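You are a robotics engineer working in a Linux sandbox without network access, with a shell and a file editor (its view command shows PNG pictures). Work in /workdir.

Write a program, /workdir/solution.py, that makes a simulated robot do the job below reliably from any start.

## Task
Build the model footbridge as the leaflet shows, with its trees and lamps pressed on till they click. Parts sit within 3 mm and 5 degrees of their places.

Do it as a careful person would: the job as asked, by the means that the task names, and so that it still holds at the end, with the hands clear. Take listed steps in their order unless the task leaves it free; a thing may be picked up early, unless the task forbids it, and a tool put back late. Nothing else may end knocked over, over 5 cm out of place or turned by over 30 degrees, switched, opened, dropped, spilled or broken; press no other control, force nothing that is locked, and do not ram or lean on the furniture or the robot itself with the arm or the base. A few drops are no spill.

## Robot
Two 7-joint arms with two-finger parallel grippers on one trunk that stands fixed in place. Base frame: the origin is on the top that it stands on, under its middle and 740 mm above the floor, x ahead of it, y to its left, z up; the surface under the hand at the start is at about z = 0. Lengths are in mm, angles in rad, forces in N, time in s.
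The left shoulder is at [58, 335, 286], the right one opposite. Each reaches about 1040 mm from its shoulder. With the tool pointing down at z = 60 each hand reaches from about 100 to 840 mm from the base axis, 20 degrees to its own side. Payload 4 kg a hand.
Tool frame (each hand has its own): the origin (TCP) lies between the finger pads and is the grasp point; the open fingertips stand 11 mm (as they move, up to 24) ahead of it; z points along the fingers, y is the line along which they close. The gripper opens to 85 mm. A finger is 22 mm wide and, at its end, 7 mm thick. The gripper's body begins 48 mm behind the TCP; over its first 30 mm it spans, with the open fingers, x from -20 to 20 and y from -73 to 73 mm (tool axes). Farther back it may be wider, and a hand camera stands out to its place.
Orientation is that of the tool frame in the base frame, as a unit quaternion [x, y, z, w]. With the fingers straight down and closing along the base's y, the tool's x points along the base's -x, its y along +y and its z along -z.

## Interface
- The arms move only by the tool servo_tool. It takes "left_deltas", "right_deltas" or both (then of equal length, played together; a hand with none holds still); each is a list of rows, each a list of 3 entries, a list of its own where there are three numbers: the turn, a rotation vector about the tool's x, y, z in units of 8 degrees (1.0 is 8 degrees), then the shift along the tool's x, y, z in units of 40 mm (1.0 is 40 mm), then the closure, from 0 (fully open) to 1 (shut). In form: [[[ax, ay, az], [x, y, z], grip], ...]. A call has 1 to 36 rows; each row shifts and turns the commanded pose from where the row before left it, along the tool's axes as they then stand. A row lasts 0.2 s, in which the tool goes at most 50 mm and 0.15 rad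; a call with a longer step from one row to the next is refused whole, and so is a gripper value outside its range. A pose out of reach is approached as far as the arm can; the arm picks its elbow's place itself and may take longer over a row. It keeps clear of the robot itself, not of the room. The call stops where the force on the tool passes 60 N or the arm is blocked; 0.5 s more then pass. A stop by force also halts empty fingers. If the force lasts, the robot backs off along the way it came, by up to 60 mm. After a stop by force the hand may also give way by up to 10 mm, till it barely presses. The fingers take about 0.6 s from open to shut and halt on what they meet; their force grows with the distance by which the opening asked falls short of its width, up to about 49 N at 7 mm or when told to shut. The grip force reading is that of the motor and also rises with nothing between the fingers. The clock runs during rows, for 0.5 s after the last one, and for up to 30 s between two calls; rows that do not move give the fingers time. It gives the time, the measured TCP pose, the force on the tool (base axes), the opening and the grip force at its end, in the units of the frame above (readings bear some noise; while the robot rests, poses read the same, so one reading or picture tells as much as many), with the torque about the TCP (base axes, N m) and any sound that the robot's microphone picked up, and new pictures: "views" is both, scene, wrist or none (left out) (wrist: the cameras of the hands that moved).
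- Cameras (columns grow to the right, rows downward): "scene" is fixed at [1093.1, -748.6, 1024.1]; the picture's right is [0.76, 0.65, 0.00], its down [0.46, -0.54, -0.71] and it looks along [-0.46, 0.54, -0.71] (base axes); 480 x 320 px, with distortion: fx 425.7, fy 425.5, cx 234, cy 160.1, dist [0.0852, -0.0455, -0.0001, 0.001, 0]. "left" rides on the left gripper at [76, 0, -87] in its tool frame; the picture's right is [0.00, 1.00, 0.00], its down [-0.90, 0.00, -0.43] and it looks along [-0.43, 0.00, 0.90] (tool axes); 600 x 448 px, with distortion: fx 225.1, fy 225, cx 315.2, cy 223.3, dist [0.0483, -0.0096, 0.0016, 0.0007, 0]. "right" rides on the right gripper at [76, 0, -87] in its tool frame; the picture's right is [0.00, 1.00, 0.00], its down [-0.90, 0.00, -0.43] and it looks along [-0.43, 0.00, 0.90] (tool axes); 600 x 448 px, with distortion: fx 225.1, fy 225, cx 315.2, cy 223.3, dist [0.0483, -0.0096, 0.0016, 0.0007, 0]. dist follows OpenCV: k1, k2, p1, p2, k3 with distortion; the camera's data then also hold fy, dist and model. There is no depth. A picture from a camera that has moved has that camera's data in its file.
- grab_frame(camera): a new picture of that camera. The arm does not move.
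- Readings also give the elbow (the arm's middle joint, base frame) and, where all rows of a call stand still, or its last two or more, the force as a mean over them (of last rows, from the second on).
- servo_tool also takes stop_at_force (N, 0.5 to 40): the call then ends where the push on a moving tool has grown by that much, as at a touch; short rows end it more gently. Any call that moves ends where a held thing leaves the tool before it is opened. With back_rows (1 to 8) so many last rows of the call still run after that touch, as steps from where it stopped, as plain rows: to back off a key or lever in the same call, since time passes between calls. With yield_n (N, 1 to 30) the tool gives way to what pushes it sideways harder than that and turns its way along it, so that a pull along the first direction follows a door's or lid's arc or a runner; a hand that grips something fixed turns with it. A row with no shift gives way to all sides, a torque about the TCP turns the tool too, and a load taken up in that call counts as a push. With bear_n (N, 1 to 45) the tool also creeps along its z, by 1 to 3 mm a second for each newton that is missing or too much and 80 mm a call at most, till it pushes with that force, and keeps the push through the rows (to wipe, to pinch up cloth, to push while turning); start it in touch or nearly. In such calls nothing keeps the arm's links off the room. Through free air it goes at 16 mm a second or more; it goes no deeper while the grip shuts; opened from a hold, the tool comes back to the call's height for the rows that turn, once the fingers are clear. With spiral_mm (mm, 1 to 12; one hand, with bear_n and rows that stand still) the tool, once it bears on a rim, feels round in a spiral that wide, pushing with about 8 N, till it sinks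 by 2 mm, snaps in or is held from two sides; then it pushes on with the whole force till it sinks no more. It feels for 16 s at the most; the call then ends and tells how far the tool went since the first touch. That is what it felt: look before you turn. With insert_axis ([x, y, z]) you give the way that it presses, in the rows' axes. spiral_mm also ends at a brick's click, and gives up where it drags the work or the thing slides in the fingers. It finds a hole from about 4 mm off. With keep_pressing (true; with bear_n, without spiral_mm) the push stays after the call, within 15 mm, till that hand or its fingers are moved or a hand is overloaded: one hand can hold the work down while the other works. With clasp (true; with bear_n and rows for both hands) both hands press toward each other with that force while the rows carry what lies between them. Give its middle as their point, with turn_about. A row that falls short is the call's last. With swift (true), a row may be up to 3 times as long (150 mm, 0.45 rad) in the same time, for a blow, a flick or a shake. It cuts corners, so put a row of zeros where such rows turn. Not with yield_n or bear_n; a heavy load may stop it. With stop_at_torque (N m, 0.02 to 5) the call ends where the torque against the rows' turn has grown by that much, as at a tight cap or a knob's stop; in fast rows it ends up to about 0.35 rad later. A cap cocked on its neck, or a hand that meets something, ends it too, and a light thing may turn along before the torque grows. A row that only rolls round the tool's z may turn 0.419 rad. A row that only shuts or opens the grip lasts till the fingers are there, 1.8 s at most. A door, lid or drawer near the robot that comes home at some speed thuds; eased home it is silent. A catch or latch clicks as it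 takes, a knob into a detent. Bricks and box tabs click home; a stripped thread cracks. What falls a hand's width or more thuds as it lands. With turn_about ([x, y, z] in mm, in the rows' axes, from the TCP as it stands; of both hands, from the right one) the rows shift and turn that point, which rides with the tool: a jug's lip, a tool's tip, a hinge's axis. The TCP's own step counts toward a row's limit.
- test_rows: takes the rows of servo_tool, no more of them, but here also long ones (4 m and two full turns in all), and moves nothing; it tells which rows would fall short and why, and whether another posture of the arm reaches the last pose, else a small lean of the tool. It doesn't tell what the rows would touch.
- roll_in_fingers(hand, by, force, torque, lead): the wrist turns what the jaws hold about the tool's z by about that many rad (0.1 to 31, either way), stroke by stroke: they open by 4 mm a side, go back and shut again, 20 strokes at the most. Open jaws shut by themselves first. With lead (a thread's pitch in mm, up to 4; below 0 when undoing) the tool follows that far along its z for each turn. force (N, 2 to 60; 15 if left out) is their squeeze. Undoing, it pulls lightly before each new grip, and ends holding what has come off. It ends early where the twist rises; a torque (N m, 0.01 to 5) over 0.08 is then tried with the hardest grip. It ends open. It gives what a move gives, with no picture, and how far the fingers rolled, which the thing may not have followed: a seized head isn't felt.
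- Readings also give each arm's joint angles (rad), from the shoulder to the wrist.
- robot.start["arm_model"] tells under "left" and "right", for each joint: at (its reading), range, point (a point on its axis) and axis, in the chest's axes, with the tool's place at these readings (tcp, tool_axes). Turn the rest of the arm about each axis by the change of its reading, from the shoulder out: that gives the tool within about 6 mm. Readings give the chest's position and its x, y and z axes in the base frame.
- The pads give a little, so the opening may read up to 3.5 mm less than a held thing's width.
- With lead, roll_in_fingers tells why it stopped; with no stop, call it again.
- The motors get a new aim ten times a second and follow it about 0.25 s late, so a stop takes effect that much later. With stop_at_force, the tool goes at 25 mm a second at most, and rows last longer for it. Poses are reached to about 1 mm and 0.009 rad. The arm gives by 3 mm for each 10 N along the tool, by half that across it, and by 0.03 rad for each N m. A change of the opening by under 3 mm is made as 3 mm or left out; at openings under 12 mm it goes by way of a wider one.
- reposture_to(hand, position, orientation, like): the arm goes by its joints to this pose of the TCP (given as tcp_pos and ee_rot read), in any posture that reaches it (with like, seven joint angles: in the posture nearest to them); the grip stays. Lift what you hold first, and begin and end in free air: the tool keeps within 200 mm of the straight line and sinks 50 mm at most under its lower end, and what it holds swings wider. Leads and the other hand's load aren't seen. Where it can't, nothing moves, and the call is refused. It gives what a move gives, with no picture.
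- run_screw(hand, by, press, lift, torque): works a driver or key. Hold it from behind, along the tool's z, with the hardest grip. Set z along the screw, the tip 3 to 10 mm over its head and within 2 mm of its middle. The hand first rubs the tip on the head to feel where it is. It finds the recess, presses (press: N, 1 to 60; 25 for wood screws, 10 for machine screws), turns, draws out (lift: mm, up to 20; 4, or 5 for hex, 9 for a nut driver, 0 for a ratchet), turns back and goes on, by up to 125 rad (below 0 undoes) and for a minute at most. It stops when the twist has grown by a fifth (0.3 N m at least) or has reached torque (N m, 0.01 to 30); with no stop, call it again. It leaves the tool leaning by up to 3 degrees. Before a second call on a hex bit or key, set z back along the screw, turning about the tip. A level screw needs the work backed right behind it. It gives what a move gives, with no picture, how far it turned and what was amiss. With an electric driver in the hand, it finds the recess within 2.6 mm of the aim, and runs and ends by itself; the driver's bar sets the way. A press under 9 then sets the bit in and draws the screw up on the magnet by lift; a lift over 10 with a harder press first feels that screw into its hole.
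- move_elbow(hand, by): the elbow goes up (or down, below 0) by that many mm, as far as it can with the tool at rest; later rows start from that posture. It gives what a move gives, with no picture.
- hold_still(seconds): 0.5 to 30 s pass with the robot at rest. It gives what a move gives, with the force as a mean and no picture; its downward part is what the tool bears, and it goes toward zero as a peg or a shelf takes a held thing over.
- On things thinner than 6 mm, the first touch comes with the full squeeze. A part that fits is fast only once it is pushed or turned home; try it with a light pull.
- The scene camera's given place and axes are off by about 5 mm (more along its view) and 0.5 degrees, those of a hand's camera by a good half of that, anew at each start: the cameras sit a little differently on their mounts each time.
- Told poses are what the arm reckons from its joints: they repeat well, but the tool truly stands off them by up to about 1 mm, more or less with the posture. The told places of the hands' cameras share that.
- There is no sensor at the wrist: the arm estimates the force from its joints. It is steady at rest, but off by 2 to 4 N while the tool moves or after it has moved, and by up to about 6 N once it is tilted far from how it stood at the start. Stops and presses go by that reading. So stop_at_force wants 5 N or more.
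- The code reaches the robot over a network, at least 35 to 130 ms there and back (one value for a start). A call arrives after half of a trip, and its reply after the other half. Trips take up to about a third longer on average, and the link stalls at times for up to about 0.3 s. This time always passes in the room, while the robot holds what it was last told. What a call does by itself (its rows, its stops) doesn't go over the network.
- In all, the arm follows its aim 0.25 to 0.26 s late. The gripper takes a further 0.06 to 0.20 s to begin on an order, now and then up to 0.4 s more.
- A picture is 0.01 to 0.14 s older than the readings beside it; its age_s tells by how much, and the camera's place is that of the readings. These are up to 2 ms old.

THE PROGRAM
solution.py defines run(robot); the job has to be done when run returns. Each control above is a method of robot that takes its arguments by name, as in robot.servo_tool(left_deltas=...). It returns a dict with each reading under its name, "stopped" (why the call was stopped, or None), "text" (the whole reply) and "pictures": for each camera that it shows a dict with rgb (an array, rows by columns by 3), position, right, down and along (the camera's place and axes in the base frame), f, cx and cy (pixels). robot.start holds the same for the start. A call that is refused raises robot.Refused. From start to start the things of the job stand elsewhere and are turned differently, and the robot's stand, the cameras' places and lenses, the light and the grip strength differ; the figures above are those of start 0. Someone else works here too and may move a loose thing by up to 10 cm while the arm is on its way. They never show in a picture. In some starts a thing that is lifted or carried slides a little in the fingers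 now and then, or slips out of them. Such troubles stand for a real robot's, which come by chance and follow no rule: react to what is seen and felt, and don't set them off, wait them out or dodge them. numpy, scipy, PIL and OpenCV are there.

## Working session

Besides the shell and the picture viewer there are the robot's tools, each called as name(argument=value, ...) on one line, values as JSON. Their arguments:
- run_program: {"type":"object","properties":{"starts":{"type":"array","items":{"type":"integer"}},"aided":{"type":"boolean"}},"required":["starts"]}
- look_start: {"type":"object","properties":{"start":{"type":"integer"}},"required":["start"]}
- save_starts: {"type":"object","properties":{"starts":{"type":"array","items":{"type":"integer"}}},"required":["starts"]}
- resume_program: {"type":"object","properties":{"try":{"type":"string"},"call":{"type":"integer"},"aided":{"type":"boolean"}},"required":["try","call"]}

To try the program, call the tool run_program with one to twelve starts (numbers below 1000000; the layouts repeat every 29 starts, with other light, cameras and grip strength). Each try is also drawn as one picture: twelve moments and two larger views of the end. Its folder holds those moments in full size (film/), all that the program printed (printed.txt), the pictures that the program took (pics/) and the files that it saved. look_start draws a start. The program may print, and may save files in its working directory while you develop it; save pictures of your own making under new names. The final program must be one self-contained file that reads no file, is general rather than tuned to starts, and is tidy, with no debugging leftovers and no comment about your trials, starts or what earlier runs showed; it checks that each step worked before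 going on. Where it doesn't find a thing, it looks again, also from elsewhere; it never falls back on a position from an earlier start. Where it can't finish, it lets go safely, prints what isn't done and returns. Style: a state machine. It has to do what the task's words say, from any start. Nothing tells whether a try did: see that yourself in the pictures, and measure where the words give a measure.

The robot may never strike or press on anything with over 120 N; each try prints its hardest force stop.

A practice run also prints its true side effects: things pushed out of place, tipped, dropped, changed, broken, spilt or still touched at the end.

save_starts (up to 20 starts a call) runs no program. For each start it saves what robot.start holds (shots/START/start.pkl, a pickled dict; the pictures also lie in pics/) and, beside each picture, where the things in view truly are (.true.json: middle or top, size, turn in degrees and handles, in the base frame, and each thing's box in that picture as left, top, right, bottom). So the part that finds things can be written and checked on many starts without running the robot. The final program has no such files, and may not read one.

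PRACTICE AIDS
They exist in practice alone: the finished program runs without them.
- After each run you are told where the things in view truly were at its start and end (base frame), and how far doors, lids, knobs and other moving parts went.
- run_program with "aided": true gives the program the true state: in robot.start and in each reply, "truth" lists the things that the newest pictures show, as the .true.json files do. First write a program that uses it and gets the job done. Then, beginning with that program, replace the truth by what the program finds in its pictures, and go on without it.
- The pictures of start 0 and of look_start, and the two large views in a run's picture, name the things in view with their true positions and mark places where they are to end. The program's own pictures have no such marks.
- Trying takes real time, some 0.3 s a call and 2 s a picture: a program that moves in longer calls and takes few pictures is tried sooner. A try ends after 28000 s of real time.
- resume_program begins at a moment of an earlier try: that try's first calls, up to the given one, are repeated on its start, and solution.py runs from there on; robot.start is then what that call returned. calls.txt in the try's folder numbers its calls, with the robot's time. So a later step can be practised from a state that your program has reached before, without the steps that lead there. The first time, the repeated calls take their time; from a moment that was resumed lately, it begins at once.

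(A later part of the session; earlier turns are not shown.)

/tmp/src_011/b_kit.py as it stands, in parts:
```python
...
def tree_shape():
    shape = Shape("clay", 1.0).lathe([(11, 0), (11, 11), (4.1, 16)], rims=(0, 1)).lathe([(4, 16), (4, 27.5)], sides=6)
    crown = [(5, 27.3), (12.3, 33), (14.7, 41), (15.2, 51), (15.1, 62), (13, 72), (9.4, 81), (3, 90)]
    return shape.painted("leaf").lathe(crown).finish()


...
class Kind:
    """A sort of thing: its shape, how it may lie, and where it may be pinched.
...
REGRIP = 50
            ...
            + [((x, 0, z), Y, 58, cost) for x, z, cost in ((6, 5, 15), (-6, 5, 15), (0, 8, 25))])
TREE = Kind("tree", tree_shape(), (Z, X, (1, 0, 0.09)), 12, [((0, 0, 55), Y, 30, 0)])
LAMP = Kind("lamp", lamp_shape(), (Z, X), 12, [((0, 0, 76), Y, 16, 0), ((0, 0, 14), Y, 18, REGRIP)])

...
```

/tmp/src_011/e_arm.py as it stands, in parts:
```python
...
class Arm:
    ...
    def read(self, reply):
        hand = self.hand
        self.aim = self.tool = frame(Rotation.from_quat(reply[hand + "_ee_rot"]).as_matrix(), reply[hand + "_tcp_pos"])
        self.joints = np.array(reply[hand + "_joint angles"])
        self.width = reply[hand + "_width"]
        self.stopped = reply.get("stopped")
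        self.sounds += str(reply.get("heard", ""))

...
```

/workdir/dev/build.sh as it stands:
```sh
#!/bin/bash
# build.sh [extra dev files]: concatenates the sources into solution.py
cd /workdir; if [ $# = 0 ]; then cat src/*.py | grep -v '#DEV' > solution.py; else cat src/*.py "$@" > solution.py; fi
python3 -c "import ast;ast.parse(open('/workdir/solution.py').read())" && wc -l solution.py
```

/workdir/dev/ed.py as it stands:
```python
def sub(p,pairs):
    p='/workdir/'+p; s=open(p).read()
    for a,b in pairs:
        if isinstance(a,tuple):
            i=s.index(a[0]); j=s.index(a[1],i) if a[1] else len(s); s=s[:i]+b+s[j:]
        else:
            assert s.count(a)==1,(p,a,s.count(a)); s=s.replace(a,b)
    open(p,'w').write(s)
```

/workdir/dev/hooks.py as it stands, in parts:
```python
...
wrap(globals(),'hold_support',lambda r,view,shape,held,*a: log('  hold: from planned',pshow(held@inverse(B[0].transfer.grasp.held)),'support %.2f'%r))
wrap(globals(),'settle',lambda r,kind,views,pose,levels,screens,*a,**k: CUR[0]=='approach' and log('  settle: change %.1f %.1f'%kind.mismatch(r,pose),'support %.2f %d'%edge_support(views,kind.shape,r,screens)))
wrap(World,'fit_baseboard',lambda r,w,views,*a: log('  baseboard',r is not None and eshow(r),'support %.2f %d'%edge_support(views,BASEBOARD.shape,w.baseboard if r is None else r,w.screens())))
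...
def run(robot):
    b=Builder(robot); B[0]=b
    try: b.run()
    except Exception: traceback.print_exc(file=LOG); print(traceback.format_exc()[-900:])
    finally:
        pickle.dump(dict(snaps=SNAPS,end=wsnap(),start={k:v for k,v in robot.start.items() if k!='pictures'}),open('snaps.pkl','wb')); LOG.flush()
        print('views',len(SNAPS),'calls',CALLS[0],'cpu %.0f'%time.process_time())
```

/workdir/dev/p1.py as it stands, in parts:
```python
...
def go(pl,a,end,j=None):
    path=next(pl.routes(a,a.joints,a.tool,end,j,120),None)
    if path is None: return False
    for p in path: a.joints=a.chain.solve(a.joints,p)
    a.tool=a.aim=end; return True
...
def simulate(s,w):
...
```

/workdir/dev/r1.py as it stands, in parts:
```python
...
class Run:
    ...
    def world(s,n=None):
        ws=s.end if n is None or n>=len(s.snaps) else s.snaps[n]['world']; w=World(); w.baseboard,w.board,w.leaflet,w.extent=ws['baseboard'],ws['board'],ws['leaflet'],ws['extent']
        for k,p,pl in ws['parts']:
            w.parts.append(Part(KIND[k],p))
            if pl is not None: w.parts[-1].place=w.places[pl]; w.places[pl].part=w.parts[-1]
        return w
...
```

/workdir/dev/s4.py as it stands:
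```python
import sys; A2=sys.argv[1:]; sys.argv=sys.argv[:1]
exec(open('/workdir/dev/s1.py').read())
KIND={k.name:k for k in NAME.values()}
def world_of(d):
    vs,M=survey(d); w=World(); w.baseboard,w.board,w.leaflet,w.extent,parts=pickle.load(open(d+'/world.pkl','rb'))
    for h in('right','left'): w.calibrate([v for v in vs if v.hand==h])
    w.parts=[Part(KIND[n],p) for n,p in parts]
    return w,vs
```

View /workdir/pics/a.png

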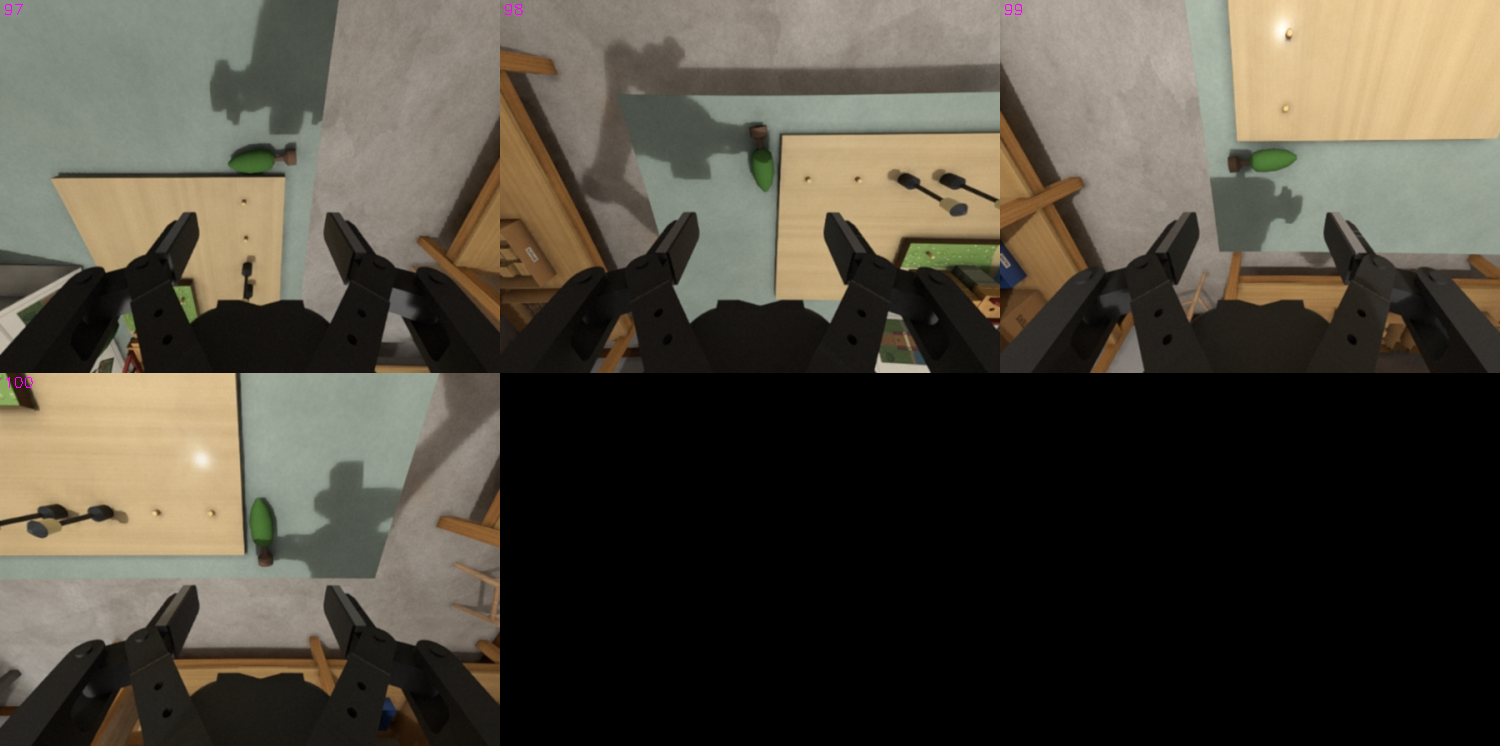

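```bash
cd /workdir; python3 - <<'E'
exec(open('/workdir/dev/ed.py').read())
sub('src/b_kit.py',[('TREE = Kind("tree", tree_shape(), (Z, X, (1, 0, 0.09)), 12, [((0, 0, 55), Y, 30, 0)])',
 'TREE = Kind("tree", tree_shape(), (Z, X, (1, 0, 0.09)), 24, [((0, 0, 55), Y, 30, 0), ((0, 0, 7), Y, 22, REGRIP + 20)])'),
 ('(Z, X), 12, [((0, 0, 76)','(Z, X), 24, [((0, 0, 76)')])
E
dev/build.sh dev/hooks.py; cat dev/meas.py | head -8; python3 dev/p4.py 012_start20:95
```

```text
2187 solution.py
import sys,pickle,glob,time
for f in sorted(glob.glob('/workdir/src/*.py')): exec(compile(open(f).read(),f,'exec'))
np.set_printoptions(precision=2, suppress=True, linewidth=160)
def V(f,hand):
    d=pickle.load(open(f,'rb')); L=d['last']
    tool=frame(Rotation.from_quat(L[hand+'_ee_rot']).as_matrix(),L[hand+'_tcp_pos'])
    v=View(d['pic'],MOUNT[hand],tool,L[hand+'_width']); v.name=f.split('/')[-1][:-4]; v.hand=hand; v.last=L
    return v
tree [402.  90.  73.] axis [0. 0. 1.]
   right (22, -68):ik (22, -67):ik (22, -65):ik (22, -60):ik (22, -55):ik (22, -54):ik (22, -51):ik (22, -45):ik (22, -39):ik (22, -38):ik (22, -35):ik/floor (22, -32):floor/ik (22, -30):ik/floor (22, -22):floor/ik (22, -21):ik/floor/deck (22, -20):floor/ik/deck (22, -18):floor/ik/deck (22, -15):floor/ik/deck (22, -12):floor/ik (22, -11):floor/deck/spread (22, -6):floor/truss/spread (22, 0):floor/ik/deck/stair/cross beam/truss/spread (22, 6):floor/truss/stair/spread (22, 11):floor/truss/stair/spread (22, 12):floor/ik (22, 15):floor/stair/spread (22, 18):floor/deck/spread (22, 20):floor/ik/deck (22, 21):ik/floor/deck (22, 22):floor (22, 30):floor (22, 32):floor/ik (22, 35):floor/ik (22, 38):floor (22, 39):floor (22, 45):floor/ik (22, 51):floor/ik (22, 54):floor/ik (22, 55):floor (22, 60):floor/ik (22, 65):floor/ik (22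, 67):ik (22, 68):ik (30, -68):ik (30, -67):ik (30, -65):ik (30, -60):ik (30, -55):ik (30, -54):ik (30, -51):ik (30, -45):ik (30, -39):ik (30, -38):ik (30, -35):ik/deck/truss (30, -32):deck/truss/ik (30, -30):OK (30, -22):truss/spread/ik (30, -21):OK (30, -20):OK (30, -18):OK (30, -15):OK (30, -12):OK (30, -11):OK (30, -6):OK (30, 0):OK (30, 6):OK (30, 11):OK (30, 12):OK (30, 15):OK (30, 18):OK (30, 20):OK (30, 21):OK (30, 22):OK (30, 30):OK (30, 32):truss/deck/ik (30, 35):OK (30, 38):OK (30, 39):OK (30, 45):deck/truss/leaflet/robot/spread (30, 51):OK (30, 54):truss/spread/ik (30, 55):OK (30, 60):deck/ik/truss (30, 65):truss/ik (30, 67):ik (30, 68):ik
   left (22, -68):floor (22, -67):floor (22, -65):floor (22, -60):ik/floor (22, -55):floor (22, -54):floor (22, -51):floor/ik (22, -45):floor/ik (22, -39):floor (22, -38):floor (22, -35):floor/ik (22, -32):ik (22, -30):floor/ik (22, -22):floor/ik (22, -21):floor/deck (22, -20):floor/ik/deck/stair (22, -18):floor/deck/spread (22, -15):floor/ik/deck/spread (22, -12):floor/ik (22, -11):floor/ik/deck/spread (22, -6):floor/ik/truss/spread (22, 0):floor/ik/deck/stair/cross beam/truss/spread (22, 6):floor/ik/truss/stair/spread (22, 11):floor/truss/stair/spread (22, 12):floor/ik (22, 15):floor/stair/spread (22, 18):floor/deck/spread (22, 20):floor/ik/deck (22, 21):floor/deck (22, 22):floor/ik (22, 30):floor/ik (22, 32):ik (22, 35):floor/ik (22, 38):floor (22, 39):floor (22, 45):floor/ik (22, 51):floor/ik (22, 54):floor (22, 55):floor (22, 60):floor/ik (22, 65):floor/ik (22, 67):floor/ik (22, 68):floor/ik (30, -68):OK (30, -67):OK (30, -65):OK (30, -60):OK (30, -55):OK (30, -54):OK (30, -51):OK (30, -45):OK (30, -39):OK (30, -38):OK (30, -35):OK (30, -32):ik (30, -30):OK (30, -22):OK (30, -21):OK (30, -20):OK (30, -18):OK (30, -15):OK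 (30, -12):OK (30, -11):OK (30, -6):OK (30, 0):OK (30, 6):OK (30, 11):OK (30, 12):OK (30, 15):OK (30, 18):OK (30, 20):OK (30, 21):OK (30, 22):OK (30, 30):OK (30, 32):ik (30, 35):OK (30, 38):OK (30, 39):OK (30, 45):deck/truss/ik (30, 51):OK (30, 54):OK (30, 55):OK (30, 60):ik/deck/truss (30, 65):truss/ik (30, 67):OK (30, 68):leaflet/robot/ik
tree [652. 356.  15.] axis [-0.99 -0.11 -0.  ]
   left (22, -160):ik (22, -158):ik (22, -150):ik (22, -148):ik (22, -145):ik (22, -135):ik (22, -129):ik (22, -126):ik (22, -125):ik (22, -120):ik (22, -115):ik (22, -113):ik (22, -112):ik (22, -111):ik (22, -105):follow/ik (22, -102):ik/floor/follow (22, -101):ik/floor (22, -90):OK (22, -79):ik/floor (22, -78):OK (22, -75):OK (22, -69):floor (22, -68):floor (22, -67):floor/ik (22, -65):OK (22, -60):floor (22, -55):ik/floor (22, -54):floor/ik (22, -51):floor (22, -45):floor (22, -35):floor (22, -32):floor/ik (22, -30):floor (22, -22):floor (22, -20):floor/ik (22, 0):floor/ik (22, 45):floor (22, 54):floor (22, 63):floor (22, 90):floor (22, 126):ik (22, 180):ik (30, -160):ik (30, -158):ik (30, -150):ik (30, -148):ik (30, -145):ik (30, -135):ik (30, -129):ik (30, -126):floor/ik (30, -125):ik (30, -120):ik (30, -115):ik (30, -113):ik (30, -112):ik (30, -111):floor (30, -105):floor (30, -102):OK (30, -101):ik/floor (30, -90):OK (30, -79):ik/floor (30, -78):OK (30, -75):floor (30, -69):floor (30, -68):floor (30, -67):floor/ik (30, -65):floor (30, -60):floor (30, -55):floor (30, -54):floor/ik (30, -51):floor (30, -45):floor (30, -35):floor/ik (30, -32):floor/ik (30, -30):floor (30, -22):floor (30, -20):ik (30, 0):floor/ik (30, 45):floor (30, 54):floor (30, 63):floor (30, 90):floor (30, 126):ik (30, 180):floor/ik
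tree [402.  90.  73.] left seat cost 6 width 30 open 48/38 lean 0/0 tcp [ 0.  0. 68.] 1s
```

```bash
cd /workdir; cat > dev/p5.py <<'E'
# p5.py run[:view]: simulates the plan from the first approach (or a given view) of a run
import sys; ARGS=sys.argv[1:]; sys.argv=sys.argv[:1]
exec(open('/workdir/dev/p4.py').read())
src=open('/workdir/dev/p1.py').read(); exec(src[src.index('def go('):src.index('if A2:')])
for a in ARGS:
    name,n=(a.split(':')+[None])[:2]; r=Run(name)
    n=int(n) if n else next(i for i,s in enumerate(r.snaps) if s['state']=='approach')
    simulate(int(name.split('start')[1]),r.world(n))
E
python3 dev/p5.py 012_start20 012_start22 & python3 dev/p5.py 012_start5 012_start6; wait
```

```text
5: pieL9 pieL11 decR18 staL22(11/0) staR27(13/0) truR7 truR8 croR34 croR36 croR38 tre*L81(45/45) treL7 tre*L56 tre*R83(44/45) treR9 lamL10 lamR20 cpu 42
20: pieL10 pieL13 decR18 sta*L127(44/45)[8s] staL20 sta*L110(15/15) sta*R132(29/59) staR23 truR8 truR8 croR35 croR51(5/0) croR70 tre*L78(45/45) treL7 tre*L70(15/14) tre*L140(33/59) treR9<NOHOME> lamL10 lamR45(14/15)[9s] cpu 85
6: pieL8 pieL12 decR37 staL20 staL25 truR8 truR9 croR36 croR39 croR119(10/15) tre*L39(3/15)[13s] tre*L73(29/59) treL7 tre*L64[9s] tre*R83(44/45) treR9 lamL10 lamL47(14/14)[9s] cpu 81
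22: pieL8 pieL12 decR18 staL49(2/14) sta*L55(2/14) staR21 truR8 truR9 croR33 croR35 croR36 tre*L86(45/45) treL7 tre*L59[8s] tre*R84(44/45) treR9 lamL10 lamR45(14/15)[9s] cpu 60
```

run_program(starts=[12,13,43,15,16,19,50,27,28,49,33])

```text
start 12: the program ran to its end; ended at 879 s after 419 calls; force stops 0; side effects: none; picture: runs/013_start12/film.png
truly, at the start (base frame, mm): bridge baseboard middle [455.0, -70.0, 25.0], turned 90.0 degrees; bridge deck middle [610.0, -70.0, 20.0], turned 90.0 degrees; bridge pier middle [525.0, 195.0, 36.0], turned 90.0 degrees; bridge stair middle [547.0, 378.0, 26.0], turned -76.0 degrees; bridge truss middle [505.0, -380.0, 55.0], turned -180.0 degrees; bridge pier middle [507.0, 296.0, 36.0], turned 74.0 degrees; bridge stair middle [338.0, 269.0, 26.0], turned -69.0 degrees; bridge truss middle [505.0, -435.0, 55.0], turned -180.0 degrees; cross beam middle [423.0, -339.0, 17.0], turned 52.0 degrees; cross beam middle [659.0, -251.0, 17.0], turned -114.0 degrees; cross beam middle [564.0, -239.0, 17.0], turned 16.0 degrees; model street lamp middle [625.0, 105.0, 54.0], turned 90.0 degrees; model tree middle [403.0, 303.0, 27.0], turned 171.0 degrees; model street lamp middle [625.0, 160.0, 54.0], turned 90.0 degrees; model tree middle [456.0, 197.0, 27.0], turned 170.0 degrees; bridge project board middle [525.0, -70.0, 11.0], turned 90.0 degrees
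truly, at the end (base frame, mm): bridge baseboard middle [454.0, -70.0, 25.0], turned 90.0 degrees; bridge deck middle [455.0, -69.0, 72.0], turned 90.0 degrees; bridge pier middle [455.0, 35.0, 52.0], turned 90.0 degrees; bridge stair middle [455.0, -227.0, 54.0], turned 90.0 degrees; bridge truss middle [477.0, -69.0, 111.0], turned -90.0 degrees; bridge pier middle [454.0, -175.0, 52.0], turned -90.0 degrees; bridge stair middle [455.0, 87.0, 54.0], turned -90.0 degrees; bridge truss middle [432.0, -69.0, 111.0], turned -90.0 degrees; cross beam middle [455.0, -70.0, 149.0], turned 90.0 degrees; cross beam middle [455.0, -138.0, 149.0], turned -90.0 degrees; cross beam middle [455.0, 0.0, 149.0], turned 90.0 degrees; model street lamp middle [507.0, -240.0, 70.0], turned 90.0 degrees; model tree middle [401.0, -230.0, 73.0], turned 69.0 degrees; model street lamp middle [507.0, 100.0, 70.0], turned 90.0 degrees; model tree middle [401.0, 90.0, 73.0], turned 67.0 degrees; orange t-shirt middle [180.0, -544.0, 39.0], its own corners (two of the hem, then the upper outer ends) [[185.0, -463.0, 6.0], [203.0, -539.0, 5.0], [82.0, -560.0, 5.0], [253.0, -483.0, 7.0]], the middle of its top edge [128.0, -636.0, 6.0], 17% lying open
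Setback: the truss stood on a rim
The footbridge is built.
views 95 calls 252 cpu 121

start 13: the program ran to its end; ended at 953 s after 481 calls; force stops 0; side effects: none; picture: runs/013_start13/film.png
truly, at the start (base frame, mm): bridge baseboard middle [457.0, -68.0, 25.0], turned 90.0 degrees; bridge deck middle [612.0, -69.0, 20.0], turned 90.0 degrees; bridge pier middle [496.0, 184.0, 36.0], turned -17.0 degrees; bridge stair middle [333.0, 286.0, 31.0], turned 21.0 degrees; bridge truss middle [505.0, -378.0, 55.0], turned 180.0 degrees; bridge pier middle [541.0, 262.0, 36.0], turned 104.0 degrees; bridge stair middle [682.0, 312.0, 38.0], turned -92.0 degrees; bridge truss middle [505.0, -433.0, 55.0], turned 180.0 degrees; cross beam middle [552.0, -306.0, 17.0], turned -49.0 degrees; cross beam middle [645.0, -309.0, 17.0], turned 120.0 degrees; cross beam middle [395.0, -322.0, 17.0], turned 115.0 degrees; model street lamp middle [628.0, 106.0, 54.0], turned 90.0 degrees; model tree middle [563.0, 322.0, 27.0], turned -86.0 degrees; model street lamp middle [628.0, 161.0, 54.0], turned 90.0 degrees; model tree middle [488.0, 388.0, 15.0], turned 140.0 degrees; bridge project board middle [527.0, -68.0, 11.0], turned 90.0 degrees
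truly, at the end (base frame, mm): bridge baseboard middle [456.0, -68.0, 25.0], turned 90.0 degrees; bridge deck middle [457.0, -67.0, 72.0], turned 90.0 degrees; bridge pier middle [457.0, 37.0, 52.0], turned -90.0 degrees; bridge stair middle [455.0, -226.0, 54.0], turned 90.0 degrees; bridge truss middle [479.0, -67.0, 111.0], turned -90.0 degrees; bridge pier middle [456.0, -173.0, 52.0], turned -90.0 degrees; bridge stair middle [457.0, 88.0, 54.0], turned -90.0 degrees; bridge truss middle [435.0, -67.0, 111.0], turned -90.0 degrees; cross beam middle [457.0, -67.0, 149.0], turned -90.0 degrees; cross beam middle [457.0, 3.0, 149.0], turned 91.0 degrees; cross beam middle [457.0, -136.0, 149.0], turned 90.0 degrees; model street lamp middle [509.0, -238.0, 70.0], turned 89.0 degrees; model tree middle [404.0, 92.0, 73.0], turned -128.0 degrees; model street lamp middle [510.0, 102.0, 70.0], turned 89.0 degrees; model tree middle [403.0, -228.0, 73.0], turned 92.0 degrees; orange t-shirt middle [180.0, -544.0, 39.0], its own corners (two of the hem, then the upper outer ends) [[185.0, -463.0, 6.0], [203.0, -539.0, 5.0], [82.0, -560.0, 5.0], [253.0, -483.0, 7.0]], the middle of its top edge [127.0, -636.0, 6.0], 17% lying open
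Setback: the pier slipped out
Setback: the truss slipped out
The footbridge is built.
views 110 calls 285 cpu 132

start 43: the program did not end by itself; ended at 96 s after 63 calls; force stops 0; side effects: none; picture: runs/013_start43/film.png
truly, at the start (base frame, mm): bridge baseboard middle [448.0, -163.0, 25.0], turned 89.0 degrees; bridge deck middle [603.0, -164.0, 20.0], turned 89.0 degrees; bridge pier middle [512.0, 99.0, 36.0], turned -148.0 degrees; bridge stair middle [654.0, 149.0, 38.0], turned 53.0 degrees; bridge truss middle [495.0, -473.0, 55.0], turned 179.0 degrees; bridge pier middle [521.0, 182.0, 36.0], turned 89.0 degrees; bridge stair middle [381.0, 220.0, 38.0], turned 160.0 degrees; bridge truss middle [494.0, -528.0, 55.0], turned 179.0 degrees; cross beam middle [546.0, -282.0, 17.0], turned 177.0 degrees; cross beam middle [659.0, -135.0, 17.0], turned 5.0 degrees; cross beam middle [411.0, -431.0, 17.0], turned 54.0 degrees; model street lamp middle [619.0, 11.0, 54.0], turned 89.0 degrees; model tree middle [632.0, 280.0, 15.0], turned 171.0 degrees; model street lamp middle [620.0, 66.0, 54.0], turned 89.0 degrees; model tree middle [595.0, 230.0, 27.0], turned -105.0 degrees; bridge leaflet middle [243.0, -78.0, 133.0], turned 91.0 degrees
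truly, at the end (base frame, mm): bridge baseboard middle [448.0, -163.0, 25.0], turned 89.0 degrees; bridge deck middle [603.0, -164.0, 20.0], turned 89.0 degrees; bridge pier middle [512.0, 99.0, 36.0], turned -148.0 degrees; bridge stair middle [654.0, 149.0, 38.0], turned 53.0 degrees; bridge truss middle [495.0, -473.0, 55.0], turned 179.0 degrees; bridge pier middle [521.0, 182.0, 36.0], turned 89.0 degrees; bridge stair middle [381.0, 220.0, 38.0], turned 160.0 degrees; bridge truss middle [494.0, -528.0, 55.0], turned 179.0 degrees; cross beam middle [546.0, -282.0, 17.0], turned 177.0 degrees; cross beam middle [659.0, -135.0, 17.0], turned 5.0 degrees; cross beam middle [411.0, -431.0, 17.0], turned 54.0 degrees; model street lamp middle [619.0, 11.0, 54.0], turned 89.0 degrees; model tree middle [632.0, 280.0, 15.0], turned 171.0 degrees; model street lamp middle [620.0, 66.0, 54.0], turned 89.0 degrees; model tree middle [595.0, 230.0, 27.0], turned -105.0 degrees; orange t-shirt middle [180.0, -644.0, 39.0], its own corners (two of the hem, then the upper outer ends) [[185.0, -563.0, 6.0], [203.0, -639.0, 5.0], [82.0, -660.0, 5.0], [253.0, -583.0, 7.0]], the middle of its top edge [128.0, -736.0, 6.0], 17% lying open

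start 15: the program ran to its end; ended at 1120 s after 500 calls; force stops 0; side effects: none; picture: runs/013_start15/film.png
truly, at the start (base frame, mm): bridge baseboard middle [455.0, -70.0, 25.0], turned 90.0 degrees; bridge deck middle [610.0, -70.0, 20.0], turned 90.0 degrees; bridge pier middle [525.0, 195.0, 36.0], turned 90.0 degrees; bridge stair middle [313.0, 292.0, 17.0], turned 51.0 degrees; bridge truss middle [505.0, -380.0, 55.0], turned -180.0 degrees; bridge pier middle [557.0, 253.0, 36.0], turned -173.0 degrees; bridge stair middle [550.0, 397.0, 26.0], turned -81.0 degrees; bridge truss middle [505.0, -435.0, 55.0], turned -180.0 degrees; cross beam middle [661.0, -351.0, 17.0], turned 40.0 degrees; cross beam middle [502.0, -311.0, 17.0], turned -151.0 degrees; cross beam middle [677.0, -257.0, 17.0], turned -143.0 degrees; model street lamp middle [625.0, 105.0, 54.0], turned 90.0 degrees; model tree middle [681.0, 315.0, 27.0], turned -18.0 degrees; model street lamp middle [625.0, 160.0, 54.0], turned 90.0 degrees; model tree middle [435.0, 363.0, 18.0], turned 99.0 degrees; bridge project board middle [525.0, -70.0, 11.0], turned 90.0 degrees
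truly, at the end (base frame, mm): bridge baseboard middle [455.0, -70.0, 25.0], turned 90.0 degrees; bridge deck middle [455.0, -70.0, 72.0], turned 90.0 degrees; bridge pier middle [455.0, 36.0, 52.0], turned 90.0 degrees; bridge stair middle [454.0, -227.0, 54.0], turned 90.0 degrees; bridge truss middle [478.0, -70.0, 111.0], turned -90.0 degrees; bridge pier middle [454.0, -174.0, 52.0], turned 90.0 degrees; bridge stair middle [455.0, 87.0, 54.0], turned -90.0 degrees; bridge truss middle [433.0, -69.0, 111.0], turned -90.0 degrees; cross beam middle [455.0, -140.0, 149.0], turned 90.0 degrees; cross beam middle [455.0, -70.0, 149.0], turned -90.0 degrees; cross beam middle [456.0, 0.0, 149.0], turned -91.0 degrees; model street lamp middle [508.0, -240.0, 70.0], turned 83.0 degrees; model tree middle [402.0, -230.0, 73.0], turned 81.0 degrees; model street lamp middle [508.0, 100.0, 70.0], turned 90.0 degrees; model tree middle [402.0, 90.0, 73.0], turned 85.0 degrees; orange t-shirt middle [180.0, -544.0, 39.0], its own corners (two of the hem, then the upper outer ends) [[185.0, -463.0, 6.0], [203.0, -539.0, 5.0], [82.0, -560.0, 5.0], [253.0, -483.0, 7.0]], the middle of its top edge [128.0, -636.0, 6.0], 17% lying open
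Setback: things have moved
Setback: things have moved
Setback: things have moved
The footbridge is built.
views 114 calls 294 cpu 192

start 16: the program ran to its end; ended at 959 s after 470 calls; force stops 0; side effects: none; picture: runs/013_start16/film.png
truly, at the start (base frame, mm): bridge baseboard middle [455.0, -70.0, 25.0], turned 90.0 degrees; bridge deck middle [610.0, -70.0, 20.0], turned 90.0 degrees; bridge pier middle [547.0, 186.0, 36.0], turned -144.0 degrees; bridge stair middle [368.0, 236.0, 38.0], turned -68.0 degrees; bridge truss middle [505.0, -380.0, 55.0], turned -180.0 degrees; bridge pier middle [482.0, 289.0, 36.0], turned -168.0 degrees; bridge stair middle [415.0, 344.0, 34.0], turned 127.0 degrees; bridge truss middle [505.0, -435.0, 55.0], turned -180.0 degrees; cross beam middle [676.0, -278.0, 17.0], turned -145.0 degrees; cross beam middle [589.0, -306.0, 17.0], turned 163.0 degrees; cross beam middle [405.0, -347.0, 17.0], turned -73.0 degrees; model street lamp middle [625.0, 105.0, 54.0], turned 90.0 degrees; model tree middle [473.0, 221.0, 27.0], turned -153.0 degrees; model street lamp middle [625.0, 160.0, 54.0], turned 90.0 degrees; model tree middle [665.0, 245.0, 27.0], turned 74.0 degrees; bridge leaflet middle [228.0, -48.0, 133.0], turned 95.0 degrees
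truly, at the end (base frame, mm): bridge baseboard middle [455.0, -70.0, 25.0], turned 90.0 degrees; bridge deck middle [456.0, -70.0, 72.0], turned 90.0 degrees; bridge pier middle [456.0, -175.0, 52.0], turned 90.0 degrees; bridge stair middle [455.0, 87.0, 54.0], turned -91.0 degrees; bridge truss middle [478.0, -70.0, 111.0], turned -90.0 degrees; bridge pier middle [456.0, 35.0, 52.0], turned 90.0 degrees; bridge stair middle [456.0, -227.0, 54.0], turned 90.0 degrees; bridge truss middle [434.0, -70.0, 111.0], turned -90.0 degrees; cross beam middle [456.0, 0.0, 149.0], turned -90.0 degrees; cross beam middle [456.0, -70.0, 149.0], turned -90.0 degrees; cross beam middle [457.0, -139.0, 149.0], turned -90.0 degrees; model street lamp middle [509.0, -240.0, 70.0], turned 92.0 degrees; model tree middle [402.0, 90.0, 73.0], turned 52.0 degrees; model street lamp middle [508.0, 100.0, 70.0], turned 91.0 degrees; model tree middle [403.0, -230.0, 73.0], turned -140.0 degrees; orange t-shirt middle [180.0, -544.0, 39.0], its own corners (two of the hem, then the upper outer ends) [[185.0, -463.0, 6.0], [203.0, -539.0, 5.0], [82.0, -560.0, 5.0], [253.0, -483.0, 7.0]], the middle of its top edge [127.0, -636.0, 6.0], 17% lying open
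Setback: the deck slid in the fingers
Setback: the stair slid in the fingers
Setback: the stair slid in the fingers
Setback: the lamp didn't click
Setback: the lamp slid in the fingers
The footbridge is built.
views 107 calls 283 cpu 131

start 19: the program ran to its end; ended at 1190 s after 631 calls; force stops 0; side effects: none; picture: runs/013_start19/film.png
truly, at the start (base frame, mm): bridge baseboard middle [405.0, -70.0, 25.0], turned 90.0 degrees; bridge deck middle [560.0, -70.0, 20.0], turned 90.0 degrees; bridge pier middle [521.0, 186.0, 36.0], turned 153.0 degrees; bridge stair middle [620.0, 217.0, 38.0], turned 173.0 degrees; bridge truss middle [455.0, -380.0, 55.0], turned -180.0 degrees; bridge pier middle [523.0, 298.0, 36.0], turned 150.0 degrees; bridge stair middle [519.0, 377.0, 26.0], turned -179.0 degrees; bridge truss middle [455.0, -435.0, 55.0], turned -180.0 degrees; cross beam middle [555.0, -238.0, 17.0], turned 90.0 degrees; cross beam middle [361.0, -340.0, 17.0], turned 52.0 degrees; cross beam middle [572.0, -342.0, 17.0], turned 105.0 degrees; model street lamp middle [575.0, 105.0, 54.0], turned 90.0 degrees; model tree middle [628.0, 162.0, 27.0], turned -123.0 degrees; model street lamp middle [575.0, 160.0, 54.0], turned 90.0 degrees; model tree middle [291.0, 250.0, 18.0], turned -104.0 degrees; bridge project board middle [475.0, -70.0, 11.0], turned 90.0 degrees
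truly, at the end (base frame, mm): bridge baseboard middle [405.0, -70.0, 25.0], turned 90.0 degrees; bridge deck middle [406.0, -69.0, 72.0], turned 90.0 degrees; bridge pier middle [406.0, -175.0, 52.0], turned 90.0 degrees; bridge stair middle [405.0, -228.0, 54.0], turned 90.0 degrees; bridge truss middle [428.0, -68.0, 111.0], turned -90.0 degrees; bridge pier middle [405.0, 35.0, 52.0], turned 90.0 degrees; bridge stair middle [405.0, 87.0, 54.0], turned -90.0 degrees; bridge truss middle [384.0, -69.0, 111.0], turned -90.0 degrees; cross beam middle [406.0, -68.0, 149.0], turned 91.0 degrees; cross beam middle [407.0, -138.0, 149.0], turned 91.0 degrees; cross beam middle [406.0, 2.0, 149.0], turned 90.0 degrees; model street lamp middle [575.0, 105.0, 54.0], turned 90.0 degrees; model tree middle [352.0, 90.0, 73.0], turned 21.0 degrees; model street lamp middle [575.0, 160.0, 54.0], turned 90.0 degrees; model tree middle [290.0, 248.0, 18.0], turned -100.0 degrees; orange t-shirt middle [130.0, -544.0, 39.0], its own corners (two of the hem, then the upper outer ends) [[135.0, -463.0, 6.0], [153.0, -539.0, 5.0], [32.0, -560.0, 5.0], [203.0, -483.0, 7.0]], the middle of its top edge [77.0, -636.0, 6.0], 17% lying open
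Setback: the stair stood on a rim
Setback: no tree is to be had
Setback: no tree is to be had
Setback: no tree is to be had
Setback: no tree is to be had
Setback: no tree is to be had
Setback: no tree is to be had
Not in place: tree, lamp, lamp
views 168 calls 307 cpu 146

start 50: the simulator could not run this start; take another

start 27: the program ran to its end; ended at 1488 s after 709 calls; force stops 0; side effects: none; picture: runs/013_start27/film.png
truly, at the start (base frame, mm): bridge baseboard middle [455.0, -70.0, 25.0], turned 90.0 degrees; bridge deck middle [610.0, -70.0, 20.0], turned 90.0 degrees; bridge pier middle [525.0, 195.0, 36.0], turned 90.0 degrees; bridge stair middle [415.0, 253.0, 38.0], turned 77.0 degrees; bridge truss middle [505.0, -380.0, 55.0], turned 180.0 degrees; bridge pier middle [550.0, 278.0, 36.0], turned 168.0 degrees; bridge stair middle [315.0, 331.0, 17.0], turned -77.0 degrees; bridge truss middle [505.0, -435.0, 55.0], turned 180.0 degrees; cross beam middle [672.0, -228.0, 17.0], turned -109.0 degrees; cross beam middle [678.0, -359.0, 17.0], turned -157.0 degrees; cross beam middle [516.0, -302.0, 17.0], turned -89.0 degrees; model street lamp middle [625.0, 105.0, 54.0], turned 90.0 degrees; model tree middle [547.0, 459.0, 15.0], turned 75.0 degrees; model street lamp middle [625.0, 160.0, 54.0], turned 90.0 degrees; model tree middle [643.0, 279.0, 27.0], turned 36.0 degrees; bridge project board middle [525.0, -70.0, 11.0], turned 90.0 degrees
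truly, at the end (base frame, mm): bridge baseboard middle [455.0, -70.0, 25.0], turned 90.0 degrees; bridge deck middle [455.0, -71.0, 72.0], turned 90.0 degrees; bridge pier middle [455.0, 35.0, 52.0], turned 90.0 degrees; bridge stair middle [455.0, 87.0, 54.0], turned -90.0 degrees; bridge truss middle [433.0, -70.0, 111.0], turned -90.0 degrees; bridge pier middle [455.0, -175.0, 52.0], turned 90.0 degrees; bridge stair middle [454.0, -227.0, 54.0], turned 90.0 degrees; bridge truss middle [477.0, -71.0, 111.0], turned -90.0 degrees; cross beam middle [456.0, -70.0, 149.0], turned -91.0 degrees; cross beam middle [455.0, -141.0, 149.0], turned -91.0 degrees; cross beam middle [455.0, 0.0, 149.0], turned -91.0 degrees; model street lamp middle [508.0, 100.0, 70.0], turned 84.0 degrees; model tree middle [402.0, 90.0, 73.0], turned -167.0 degrees; model street lamp middle [508.0, -240.0, 70.0], turned 51.0 degrees; model tree middle [402.0, -230.0, 73.0], turned 97.0 degrees; orange t-shirt middle [180.0, -544.0, 39.0], its own corners (two of the hem, then the upper outer ends) [[185.0, -463.0, 6.0], [203.0, -539.0, 5.0], [82.0, -560.0, 5.0], [253.0, -483.0, 7.0]], the middle of its top edge [127.0, -636.0, 6.0], 17% lying open
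Setback: the pier slid in the fingers
Setback: no stair is to be had
Setback: no stair is to be had
Setback: no stair is to be had
Setback: the stair slid in the fingers
Setback: the stair slipped out
Setback: the truss stood on a rim
Setback: the truss slid in the fingers
Setback: the tree slipped out
Setback: the lamp slid in the fingers
The footbridge is built.
views 177 calls 380 cpu 227

start 28: the program ran to its end; ended at 1130 s after 433 calls; force stops 0; side effects: none; picture: runs/013_start28/film.png
truly, at the start (base frame, mm): bridge baseboard middle [450.0, -68.0, 25.0], turned 89.0 degrees; bridge deck middle [605.0, -69.0, 20.0], turned 89.0 degrees; bridge pier middle [576.0, 237.0, 36.0], turned -138.0 degrees; bridge stair middle [613.0, 381.0, 26.0], turned -31.0 degrees; bridge truss middle [497.0, -378.0, 55.0], turned 179.0 degrees; bridge pier middle [493.0, 277.0, 36.0], turned 158.0 degrees; bridge stair middle [390.0, 296.0, 38.0], turned -25.0 degrees; bridge truss middle [497.0, -433.0, 55.0], turned 179.0 degrees; cross beam middle [416.0, -321.0, 17.0], turned 91.0 degrees; cross beam middle [598.0, -283.0, 17.0], turned 89.0 degrees; cross beam middle [626.0, -330.0, 17.0], turned -105.0 degrees; model street lamp middle [622.0, 105.0, 54.0], turned 89.0 degrees; model tree middle [538.0, 362.0, 15.0], turned 97.0 degrees; model street lamp middle [623.0, 160.0, 54.0], turned 89.0 degrees; model tree middle [673.0, 270.0, 27.0], turned -77.0 degrees; bridge leaflet middle [229.0, -26.0, 133.0], turned 92.0 degrees
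truly, at the end (base frame, mm): bridge baseboard middle [451.0, -68.0, 25.0], turned 89.0 degrees; bridge deck middle [452.0, -68.0, 72.0], turned 89.0 degrees; bridge pier middle [450.0, -173.0, 52.0], turned 90.0 degrees; bridge stair middle [449.0, -225.0, 54.0], turned 89.0 degrees; bridge truss middle [474.0, -68.0, 111.0], turned -91.0 degrees; bridge pier middle [452.0, 37.0, 52.0], turned 90.0 degrees; bridge stair middle [453.0, 89.0, 54.0], turned -90.0 degrees; bridge truss middle [430.0, -67.0, 111.0], turned -91.0 degrees; cross beam middle [495.0, -350.0, 17.0], turned 94.0 degrees; cross beam middle [452.0, -138.0, 149.0], turned 89.0 degrees; cross beam middle [452.0, -68.0, 149.0], turned -90.0 degrees; model street lamp middle [622.0, 105.0, 54.0], turned 89.0 degrees; model tree middle [538.0, 362.0, 15.0], turned 97.0 degrees; model street lamp middle [623.0, 160.0, 54.0], turned 89.0 degrees; model tree middle [675.0, 268.0, 27.0], turned -39.0 degrees; orange t-shirt middle [180.0, -544.0, 39.0], its own corners (two of the hem, then the upper outer ends) [[185.0, -463.0, 6.0], [203.0, -539.0, 5.0], [82.0, -560.0, 5.0], [253.0, -483.0, 7.0]], the middle of its top edge [128.0, -636.0, 6.0], 17% lying open
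Setback: the pier stood on a rim
Setback: the cross beam isn't where it was
Setback: no cross beam is to be had
Setback: no cross beam is to be had
Setback: no cross beam is to be had
Setback: no cross beam is to be had
Setback: no cross beam is to be had
Setback: no cross beam is to be had
Setback: no cross beam is to be had
Setback: no cross beam is to be had
Setback: no cross beam is to be had
Setback: no cross beam is to be had
Setback: no cross beam is to be had
Setback: no cross beam is to be had
Setback: no cross beam is to be had
Setback: no cross beam is to be had
Not in place: cross beam, tree, tree, lamp, lamp
views 118 calls 212 cpu 339

start 49: the program ran to its end; ended at 1208 s after 570 calls; force stops 0; side effects: none; picture: runs/013_start49/film.png
truly, at the start (base frame, mm): bridge baseboard middle [455.0, -70.0, 25.0], turned 90.0 degrees; bridge deck middle [610.0, -70.0, 20.0], turned 90.0 degrees; bridge pier middle [497.0, 194.0, 36.0], turned 40.0 degrees; bridge stair middle [427.0, 370.0, 17.0], turned 5.0 degrees; bridge truss middle [505.0, -380.0, 55.0], turned 180.0 degrees; bridge pier middle [572.0, 194.0, 36.0], turned 52.0 degrees; bridge stair middle [323.0, 268.0, 17.0], turned -104.0 degrees; bridge truss middle [505.0, -435.0, 55.0], turned 180.0 degrees; cross beam middle [651.0, -294.0, 17.0], turned -144.0 degrees; cross beam middle [341.0, -134.0, 5.0], turned 179.0 degrees; cross beam middle [560.0, -307.0, 17.0], turned 125.0 degrees; model street lamp middle [625.0, 105.0, 54.0], turned 90.0 degrees; model tree middle [604.0, 258.0, 27.0], turned 57.0 degrees; model street lamp middle [625.0, 160.0, 54.0], turned 90.0 degrees; model tree middle [652.0, 355.0, 15.0], turned 7.0 degrees; bridge project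 board middle [525.0, -70.0, 11.0], turned 90.0 degrees
truly, at the end (base frame, mm): bridge baseboard middle [455.0, -70.0, 25.0], turned 90.0 degrees; bridge deck middle [455.0, -70.0, 72.0], turned 90.0 degrees; bridge pier middle [455.0, 35.0, 52.0], turned -90.0 degrees; bridge stair middle [455.0, 86.0, 54.0], turned -90.0 degrees; bridge truss middle [477.0, -69.0, 111.0], turned -90.0 degrees; bridge pier middle [454.0, -175.0, 52.0], turned -90.0 degrees; bridge stair middle [454.0, -227.0, 54.0], turned 90.0 degrees; bridge truss middle [433.0, -69.0, 111.0], turned -90.0 degrees; cross beam middle [455.0, -139.0, 149.0], turned -90.0 degrees; cross beam middle [455.0, 1.0, 149.0], turned 90.0 degrees; cross beam middle [455.0, -69.0, 149.0], turned 90.0 degrees; model street lamp middle [508.0, -240.0, 70.0], turned 91.0 degrees; model tree middle [402.0, 90.0, 73.0], turned 96.0 degrees; model street lamp middle [508.0, 100.0, 70.0], turned 90.0 degrees; model tree middle [402.0, -230.0, 73.0], turned -113.0 degrees; orange t-shirt middle [180.0, -544.0, 39.0], its own corners (two of the hem, then the upper outer ends) [[185.0, -463.0, 6.0], [203.0, -539.0, 5.0], [82.0, -560.0, 5.0], [253.0, -483.0, 7.0]], the middle of its top edge [127.0, -636.0, 6.0], 17% lying open
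Setback: the deck slid in the fingers
Setback: the tree slipped out
The footbridge is built.
views 130 calls 346 cpu 199

start 33: the program ran to its end; ended at 706 s after 409 calls; force stops 0; side effects: none; picture: runs/013_start33/film.png
truly, at the start (base frame, mm): bridge baseboard middle [412.0, -20.0, 25.0], turned 90.0 degrees; bridge deck middle [598.0, -48.0, 20.0], turned -104.0 degrees; bridge pier middle [525.0, 195.0, 36.0], turned 90.0 degrees; bridge stair middle [484.0, 321.0, 38.0], turned 81.0 degrees; bridge truss middle [505.0, -380.0, 55.0], turned -180.0 degrees; bridge pier middle [562.0, 279.0, 36.0], turned 118.0 degrees; bridge stair middle [417.0, 375.0, 26.0], turned 10.0 degrees; bridge truss middle [505.0, -435.0, 55.0], turned -180.0 degrees; cross beam middle [470.0, -325.0, 17.0], turned -69.0 degrees; cross beam middle [618.0, -277.0, 17.0], turned -105.0 degrees; cross beam middle [673.0, -370.0, 17.0], turned 4.0 degrees; model street lamp middle [625.0, 105.0, 54.0], turned 90.0 degrees; model tree middle [371.0, 244.0, 27.0], turned -107.0 degrees; model street lamp middle [625.0, 160.0, 54.0], turned 90.0 degrees; model tree middle [544.0, 351.0, 18.0], turned 65.0 degrees; bridge project board middle [525.0, -70.0, 11.0], turned 90.0 degrees
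truly, at the end (base frame, mm): bridge baseboard middle [412.0, -20.0, 24.0], turned 90.0 degrees; bridge deck middle [411.0, -20.0, 71.0], turned -90.0 degrees; bridge pier middle [411.0, 85.0, 51.0], turned 90.0 degrees; bridge stair middle [411.0, -177.0, 53.0], turned 90.0 degrees; bridge truss middle [386.0, -20.0, 109.0], turned -90.0 degrees; bridge pier middle [411.0, -125.0, 51.0], turned 90.0 degrees; bridge stair middle [410.0, 136.0, 53.0], turned -90.0 degrees; bridge truss middle [430.0, -19.0, 110.0], turned -90.0 degrees; cross beam middle [406.0, -90.0, 148.0], turned -89.0 degrees; cross beam middle [406.0, 50.0, 148.0], turned -89.0 degrees; cross beam middle [406.0, -20.0, 148.0], turned 91.0 degrees; model street lamp middle [464.0, -190.0, 70.0], turned 90.0 degrees; model tree middle [357.0, 140.0, 71.0], turned 69.0 degrees; model street lamp middle [464.0, 150.0, 70.0], turned 91.0 degrees; model tree middle [358.0, -180.0, 71.0], turned 84.0 degrees; orange t-shirt middle [180.0, -544.0, 39.0], its own corners (two of the hem, then the upper outer ends) [[185.0, -463.0, 6.0], [203.0, -539.0, 5.0], [82.0, -560.0, 5.0], [253.0, -483.0, 7.0]], the middle of its top edge [128.0, -636.0, 6.0], 17% lying open
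The footbridge is built.
views 94 calls 245 cpu 109
```

```bash
cd /workdir; ls runs/013_start43; cat runs/013_start43/printed.txt | tail -20; tail -25 runs/013_start43/log.txt | cut -c1-220; tail -5 runs/013_start43/calls.txt | cut -c1-300
```

```text
calls.txt
film
film.png
log.txt
pics
printed.txt
solution.py
v000.png
v001.png
v002.png
v003.png
v004.png
v005.png
v006.png
v007.png
v008.png
v009.png
v010.png
v011.png
v012.png
v013.png
v014.png
v015.png
v016.png
v017.png
v018.png
v019.png
  t57.9 r tcp[ 425.  -312.   203.1] w85.2 g0 F[-0.  0.  0.]  
  view 9 right
  t61.0 r tcp[ 573.7 -503.3  203.1] w85.2 g0 F[-1.  1.  1.]  
  view 10 right
  calibrate True 9 [ 0.02  1.92 -2.37] r[-0.07 -0.17  0.23] [ 447.5 -162.8   28. ] e[-0.   0.  89.4]
  t64.7 r tcp[ 404.9 -515.3  330.4] w85.2 g0 F[1. 0. 1.]  
  t70.9 l tcp[ 458.  -122.1  146.7] w85.2 g0 F[1. 1. 0.]  
  view 11 left
  t74.3 l tcp[441.5 167.1 203. ] w85.2 g0 F[1. 1. 0.]  
  view 12 left
  t78.4 l tcp[502.9 266.2 202.4] w85.2 g0 F[ 0. -1.  0.]  
  view 13 left
  t80.9 l tcp[501.  146.2 202.6] w85.2 g0 F[-0. -1.  0.]  
  view 14 left
  t83.4 l tcp[500.1  36.4 203.6] w85.2 g0 F[ 0. -0. -0.]  
  view 15 left
  t86.1 l tcp[ 448.8 -102.9  147.6] w85.2 g0 F[-0. -1. -2.]  
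  view 16 left
  t90.2 l tcp[448.8 -93.  148.3] w85.2 g0 F[ 0. -2.  0.]  
  view 17 left
  t92.7 l tcp[429.8 -12.7 202.5] w85.2 g0 F[ 0. -1.  0.]  
  view 18 left
  t95.8 l tcp[581.5 176.3 203.3] w85.2 g0 F[-0. -1.  0.]  
  view 19 left
  calibrate True 9 [1.7  2.09 1.53] r[-0.14 -0.23 -0.01] [ 447.6 -163.1   28. ] e[-0.   0.  89.4]
59 92.7 s servo_tool
60 92.8 s grab_frame
61 92.9 s test_rows
62 95.8 s servo_tool
63 95.9 s grab_frame
```

```bash
cd /workdir; grep -n "refit truss\|refit cross\|^INSPECT\|refit deck" runs/013_start33/log.txt | cut -c1-130 | tail -42; grep "baseboard \[" runs/013_start33/log.txt | awk 'NR%6==1' | cut -c1-120
```

```text
170:  refit deck [-0.  -0.1 36.2] e[ 0.9 -0.1 -0.2] support 0.78
262:  refit deck [-0.1  0.4 36.2] e[ 1.  -0.1 -0.3] support 0.82
277:  refit deck [-0.   0.4 36.6] e[ 0.6 -0.1 -0.2] support 0.64
278:  refit truss [ 0.5 21.8 39.8] e[-0.4 -0.2  0. ] support 0.61
301:  refit deck [-0.1  0.3 36.6] e[ 0.6 -0.1  0.1] support 0.73
315:  refit deck [ 0.2 -0.2 36.3] e[ 1.1 -0.1 -0.1] support 0.67
316:  refit truss [  0.6 -22.4  40.1] e[ 0.3  0.1 -0.1] support 0.7
338:  refit truss [ 0.5 21.9 39.8] e[-0.2 -0.2 -0.1] support 0.57
339:  refit truss [  0.6 -22.4  40.1] e[ 0.2  0.1 -0.1] support 0.57
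350:  refit cross beam [-70.1  -0.6 115.9] e[  -0.3   -0.8 -179.6] support 0.8
372:  refit truss [ 0.5 22.  39.8] e[ 0.1 -0.2 -0.1] support 0.6
373:  refit truss [  0.5 -22.6  40.1] e[ 0.1  0.1 -0.1] support 0.52
384:  refit cross beam [ 69.9  -0.4 116.1] e[  -0.2   -0.2 -179.3] support 0.83
407:  refit truss [ 0.5 22.1 39.8] e[-0.3 -0.2 -0.1] support 0.55
408:  refit truss [  0.6 -22.3  40.1] e[-0.1  0.1 -0.1] support 0.53
419:  refit cross beam [  0.9  -0.5 116.1] e[  -0.1    1.9 -179.1] support 0.86
623:INSPECT
650:  refit cross beam [-69.5   0.4 116.8] e[-0.4  1.8  0.8] support 0.49
651:  refit cross beam [ 70.2   0.2 116.3] e[-1.2  0.7  1. ] support 0.53
652:  refit cross beam [  0.2  -0.1 116.5] e[-0.8  0.7  0.7] support 0.51
653:  refit truss [  0.7 -20.4  40. ] e[ 2.1  0.  -0.1] support 0.41
654:  refit truss [ 0.2 24.5 39.3] e[ 2.4 -0.1 -0.2] support 0.39
657:  refit deck [ 0.3  0.3 35.7] e[-1.4  0.1 -0. ] support 0.75
  baseboard [412.  -19.9  28.4] e[-0.4  0.1 89.9] support 0.71 1344
  baseboard [412.2 -20.3  27.7] e[-0.1  0.1 89.8] support 0.80 624
  baseboard [412.5 -19.3  28.2] e[-0.2 -0.2 89.9] support 0.78 924
  baseboard [412.1 -20.2  27.8] e[-0.1  0.  89.9] support 0.78 1434
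  baseboard [412.2 -20.5  27.7] e[-0.1  0.  90. ] support 0.78 984
  baseboard [412.  -19.7  27. ] e[-0.2  0.2 90.1] support 0.66 558
  baseboard [411.9 -20.3  27. ] e[-0.3 -0.1 90. ] support 0.76 1035
```

```bash
cd /workdir; dmesg 2>/dev/null | tail -5; cat /sys/fs/cgroup/memory.events /sys/fs/cgroup/memory.max /sys/fs/cgroup/memory.peak 2>/dev/null; ls runs/013_start43/pics | head -8; cat runs/013_start43/pics/$(ls runs/013_start43/pics | grep json | tail -1); df -h /workdir | tail -1; du -sh runs; ls -la --time-style=full-iso runs/013_*/log.txt | awk '{print $7,$9}'
```

```text
000_left.json
000_left.png
000_right.json
000_right.png
000_scene.json
000_scene.png
001_scene.json
001_scene.png
{"position": [656.2, 175.5, 290.1], "right": [-0.0103, -1.0, 0.001], "down": [-0.9026, 0.0096, 0.4305], "along": [-0.4305, 0.0035, -0.9026], "f": 225.1, "cx": 315.2, "cy": 223.3, "fy": 225.0, "dist": [0.0483, -0.0096, 0.0016, 0.0007, 0], "model": "radial", "age_s": 0.029}/dev/vda        252G  5.3G   76G   7% /
3.8G	runs
20:15:54.813456996 runs/013_start12/log.txt
20:15:53.549456950 runs/013_start13/log.txt
20:19:29.105464828 runs/013_start15/log.txt
20:18:33.045462779 runs/013_start16/log.txt
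20:19:39.741465217 runs/013_start19/log.txt
20:26:22.613479941 runs/013_start27/log.txt
20:19:40.473465244 runs/013_start28/log.txt
20:10:56.149628665 runs/013_start33/log.txt
19:51:14.489402891 runs/013_start43/log.txt
20:22:47.013472061 runs/013_start49/log.txt
```

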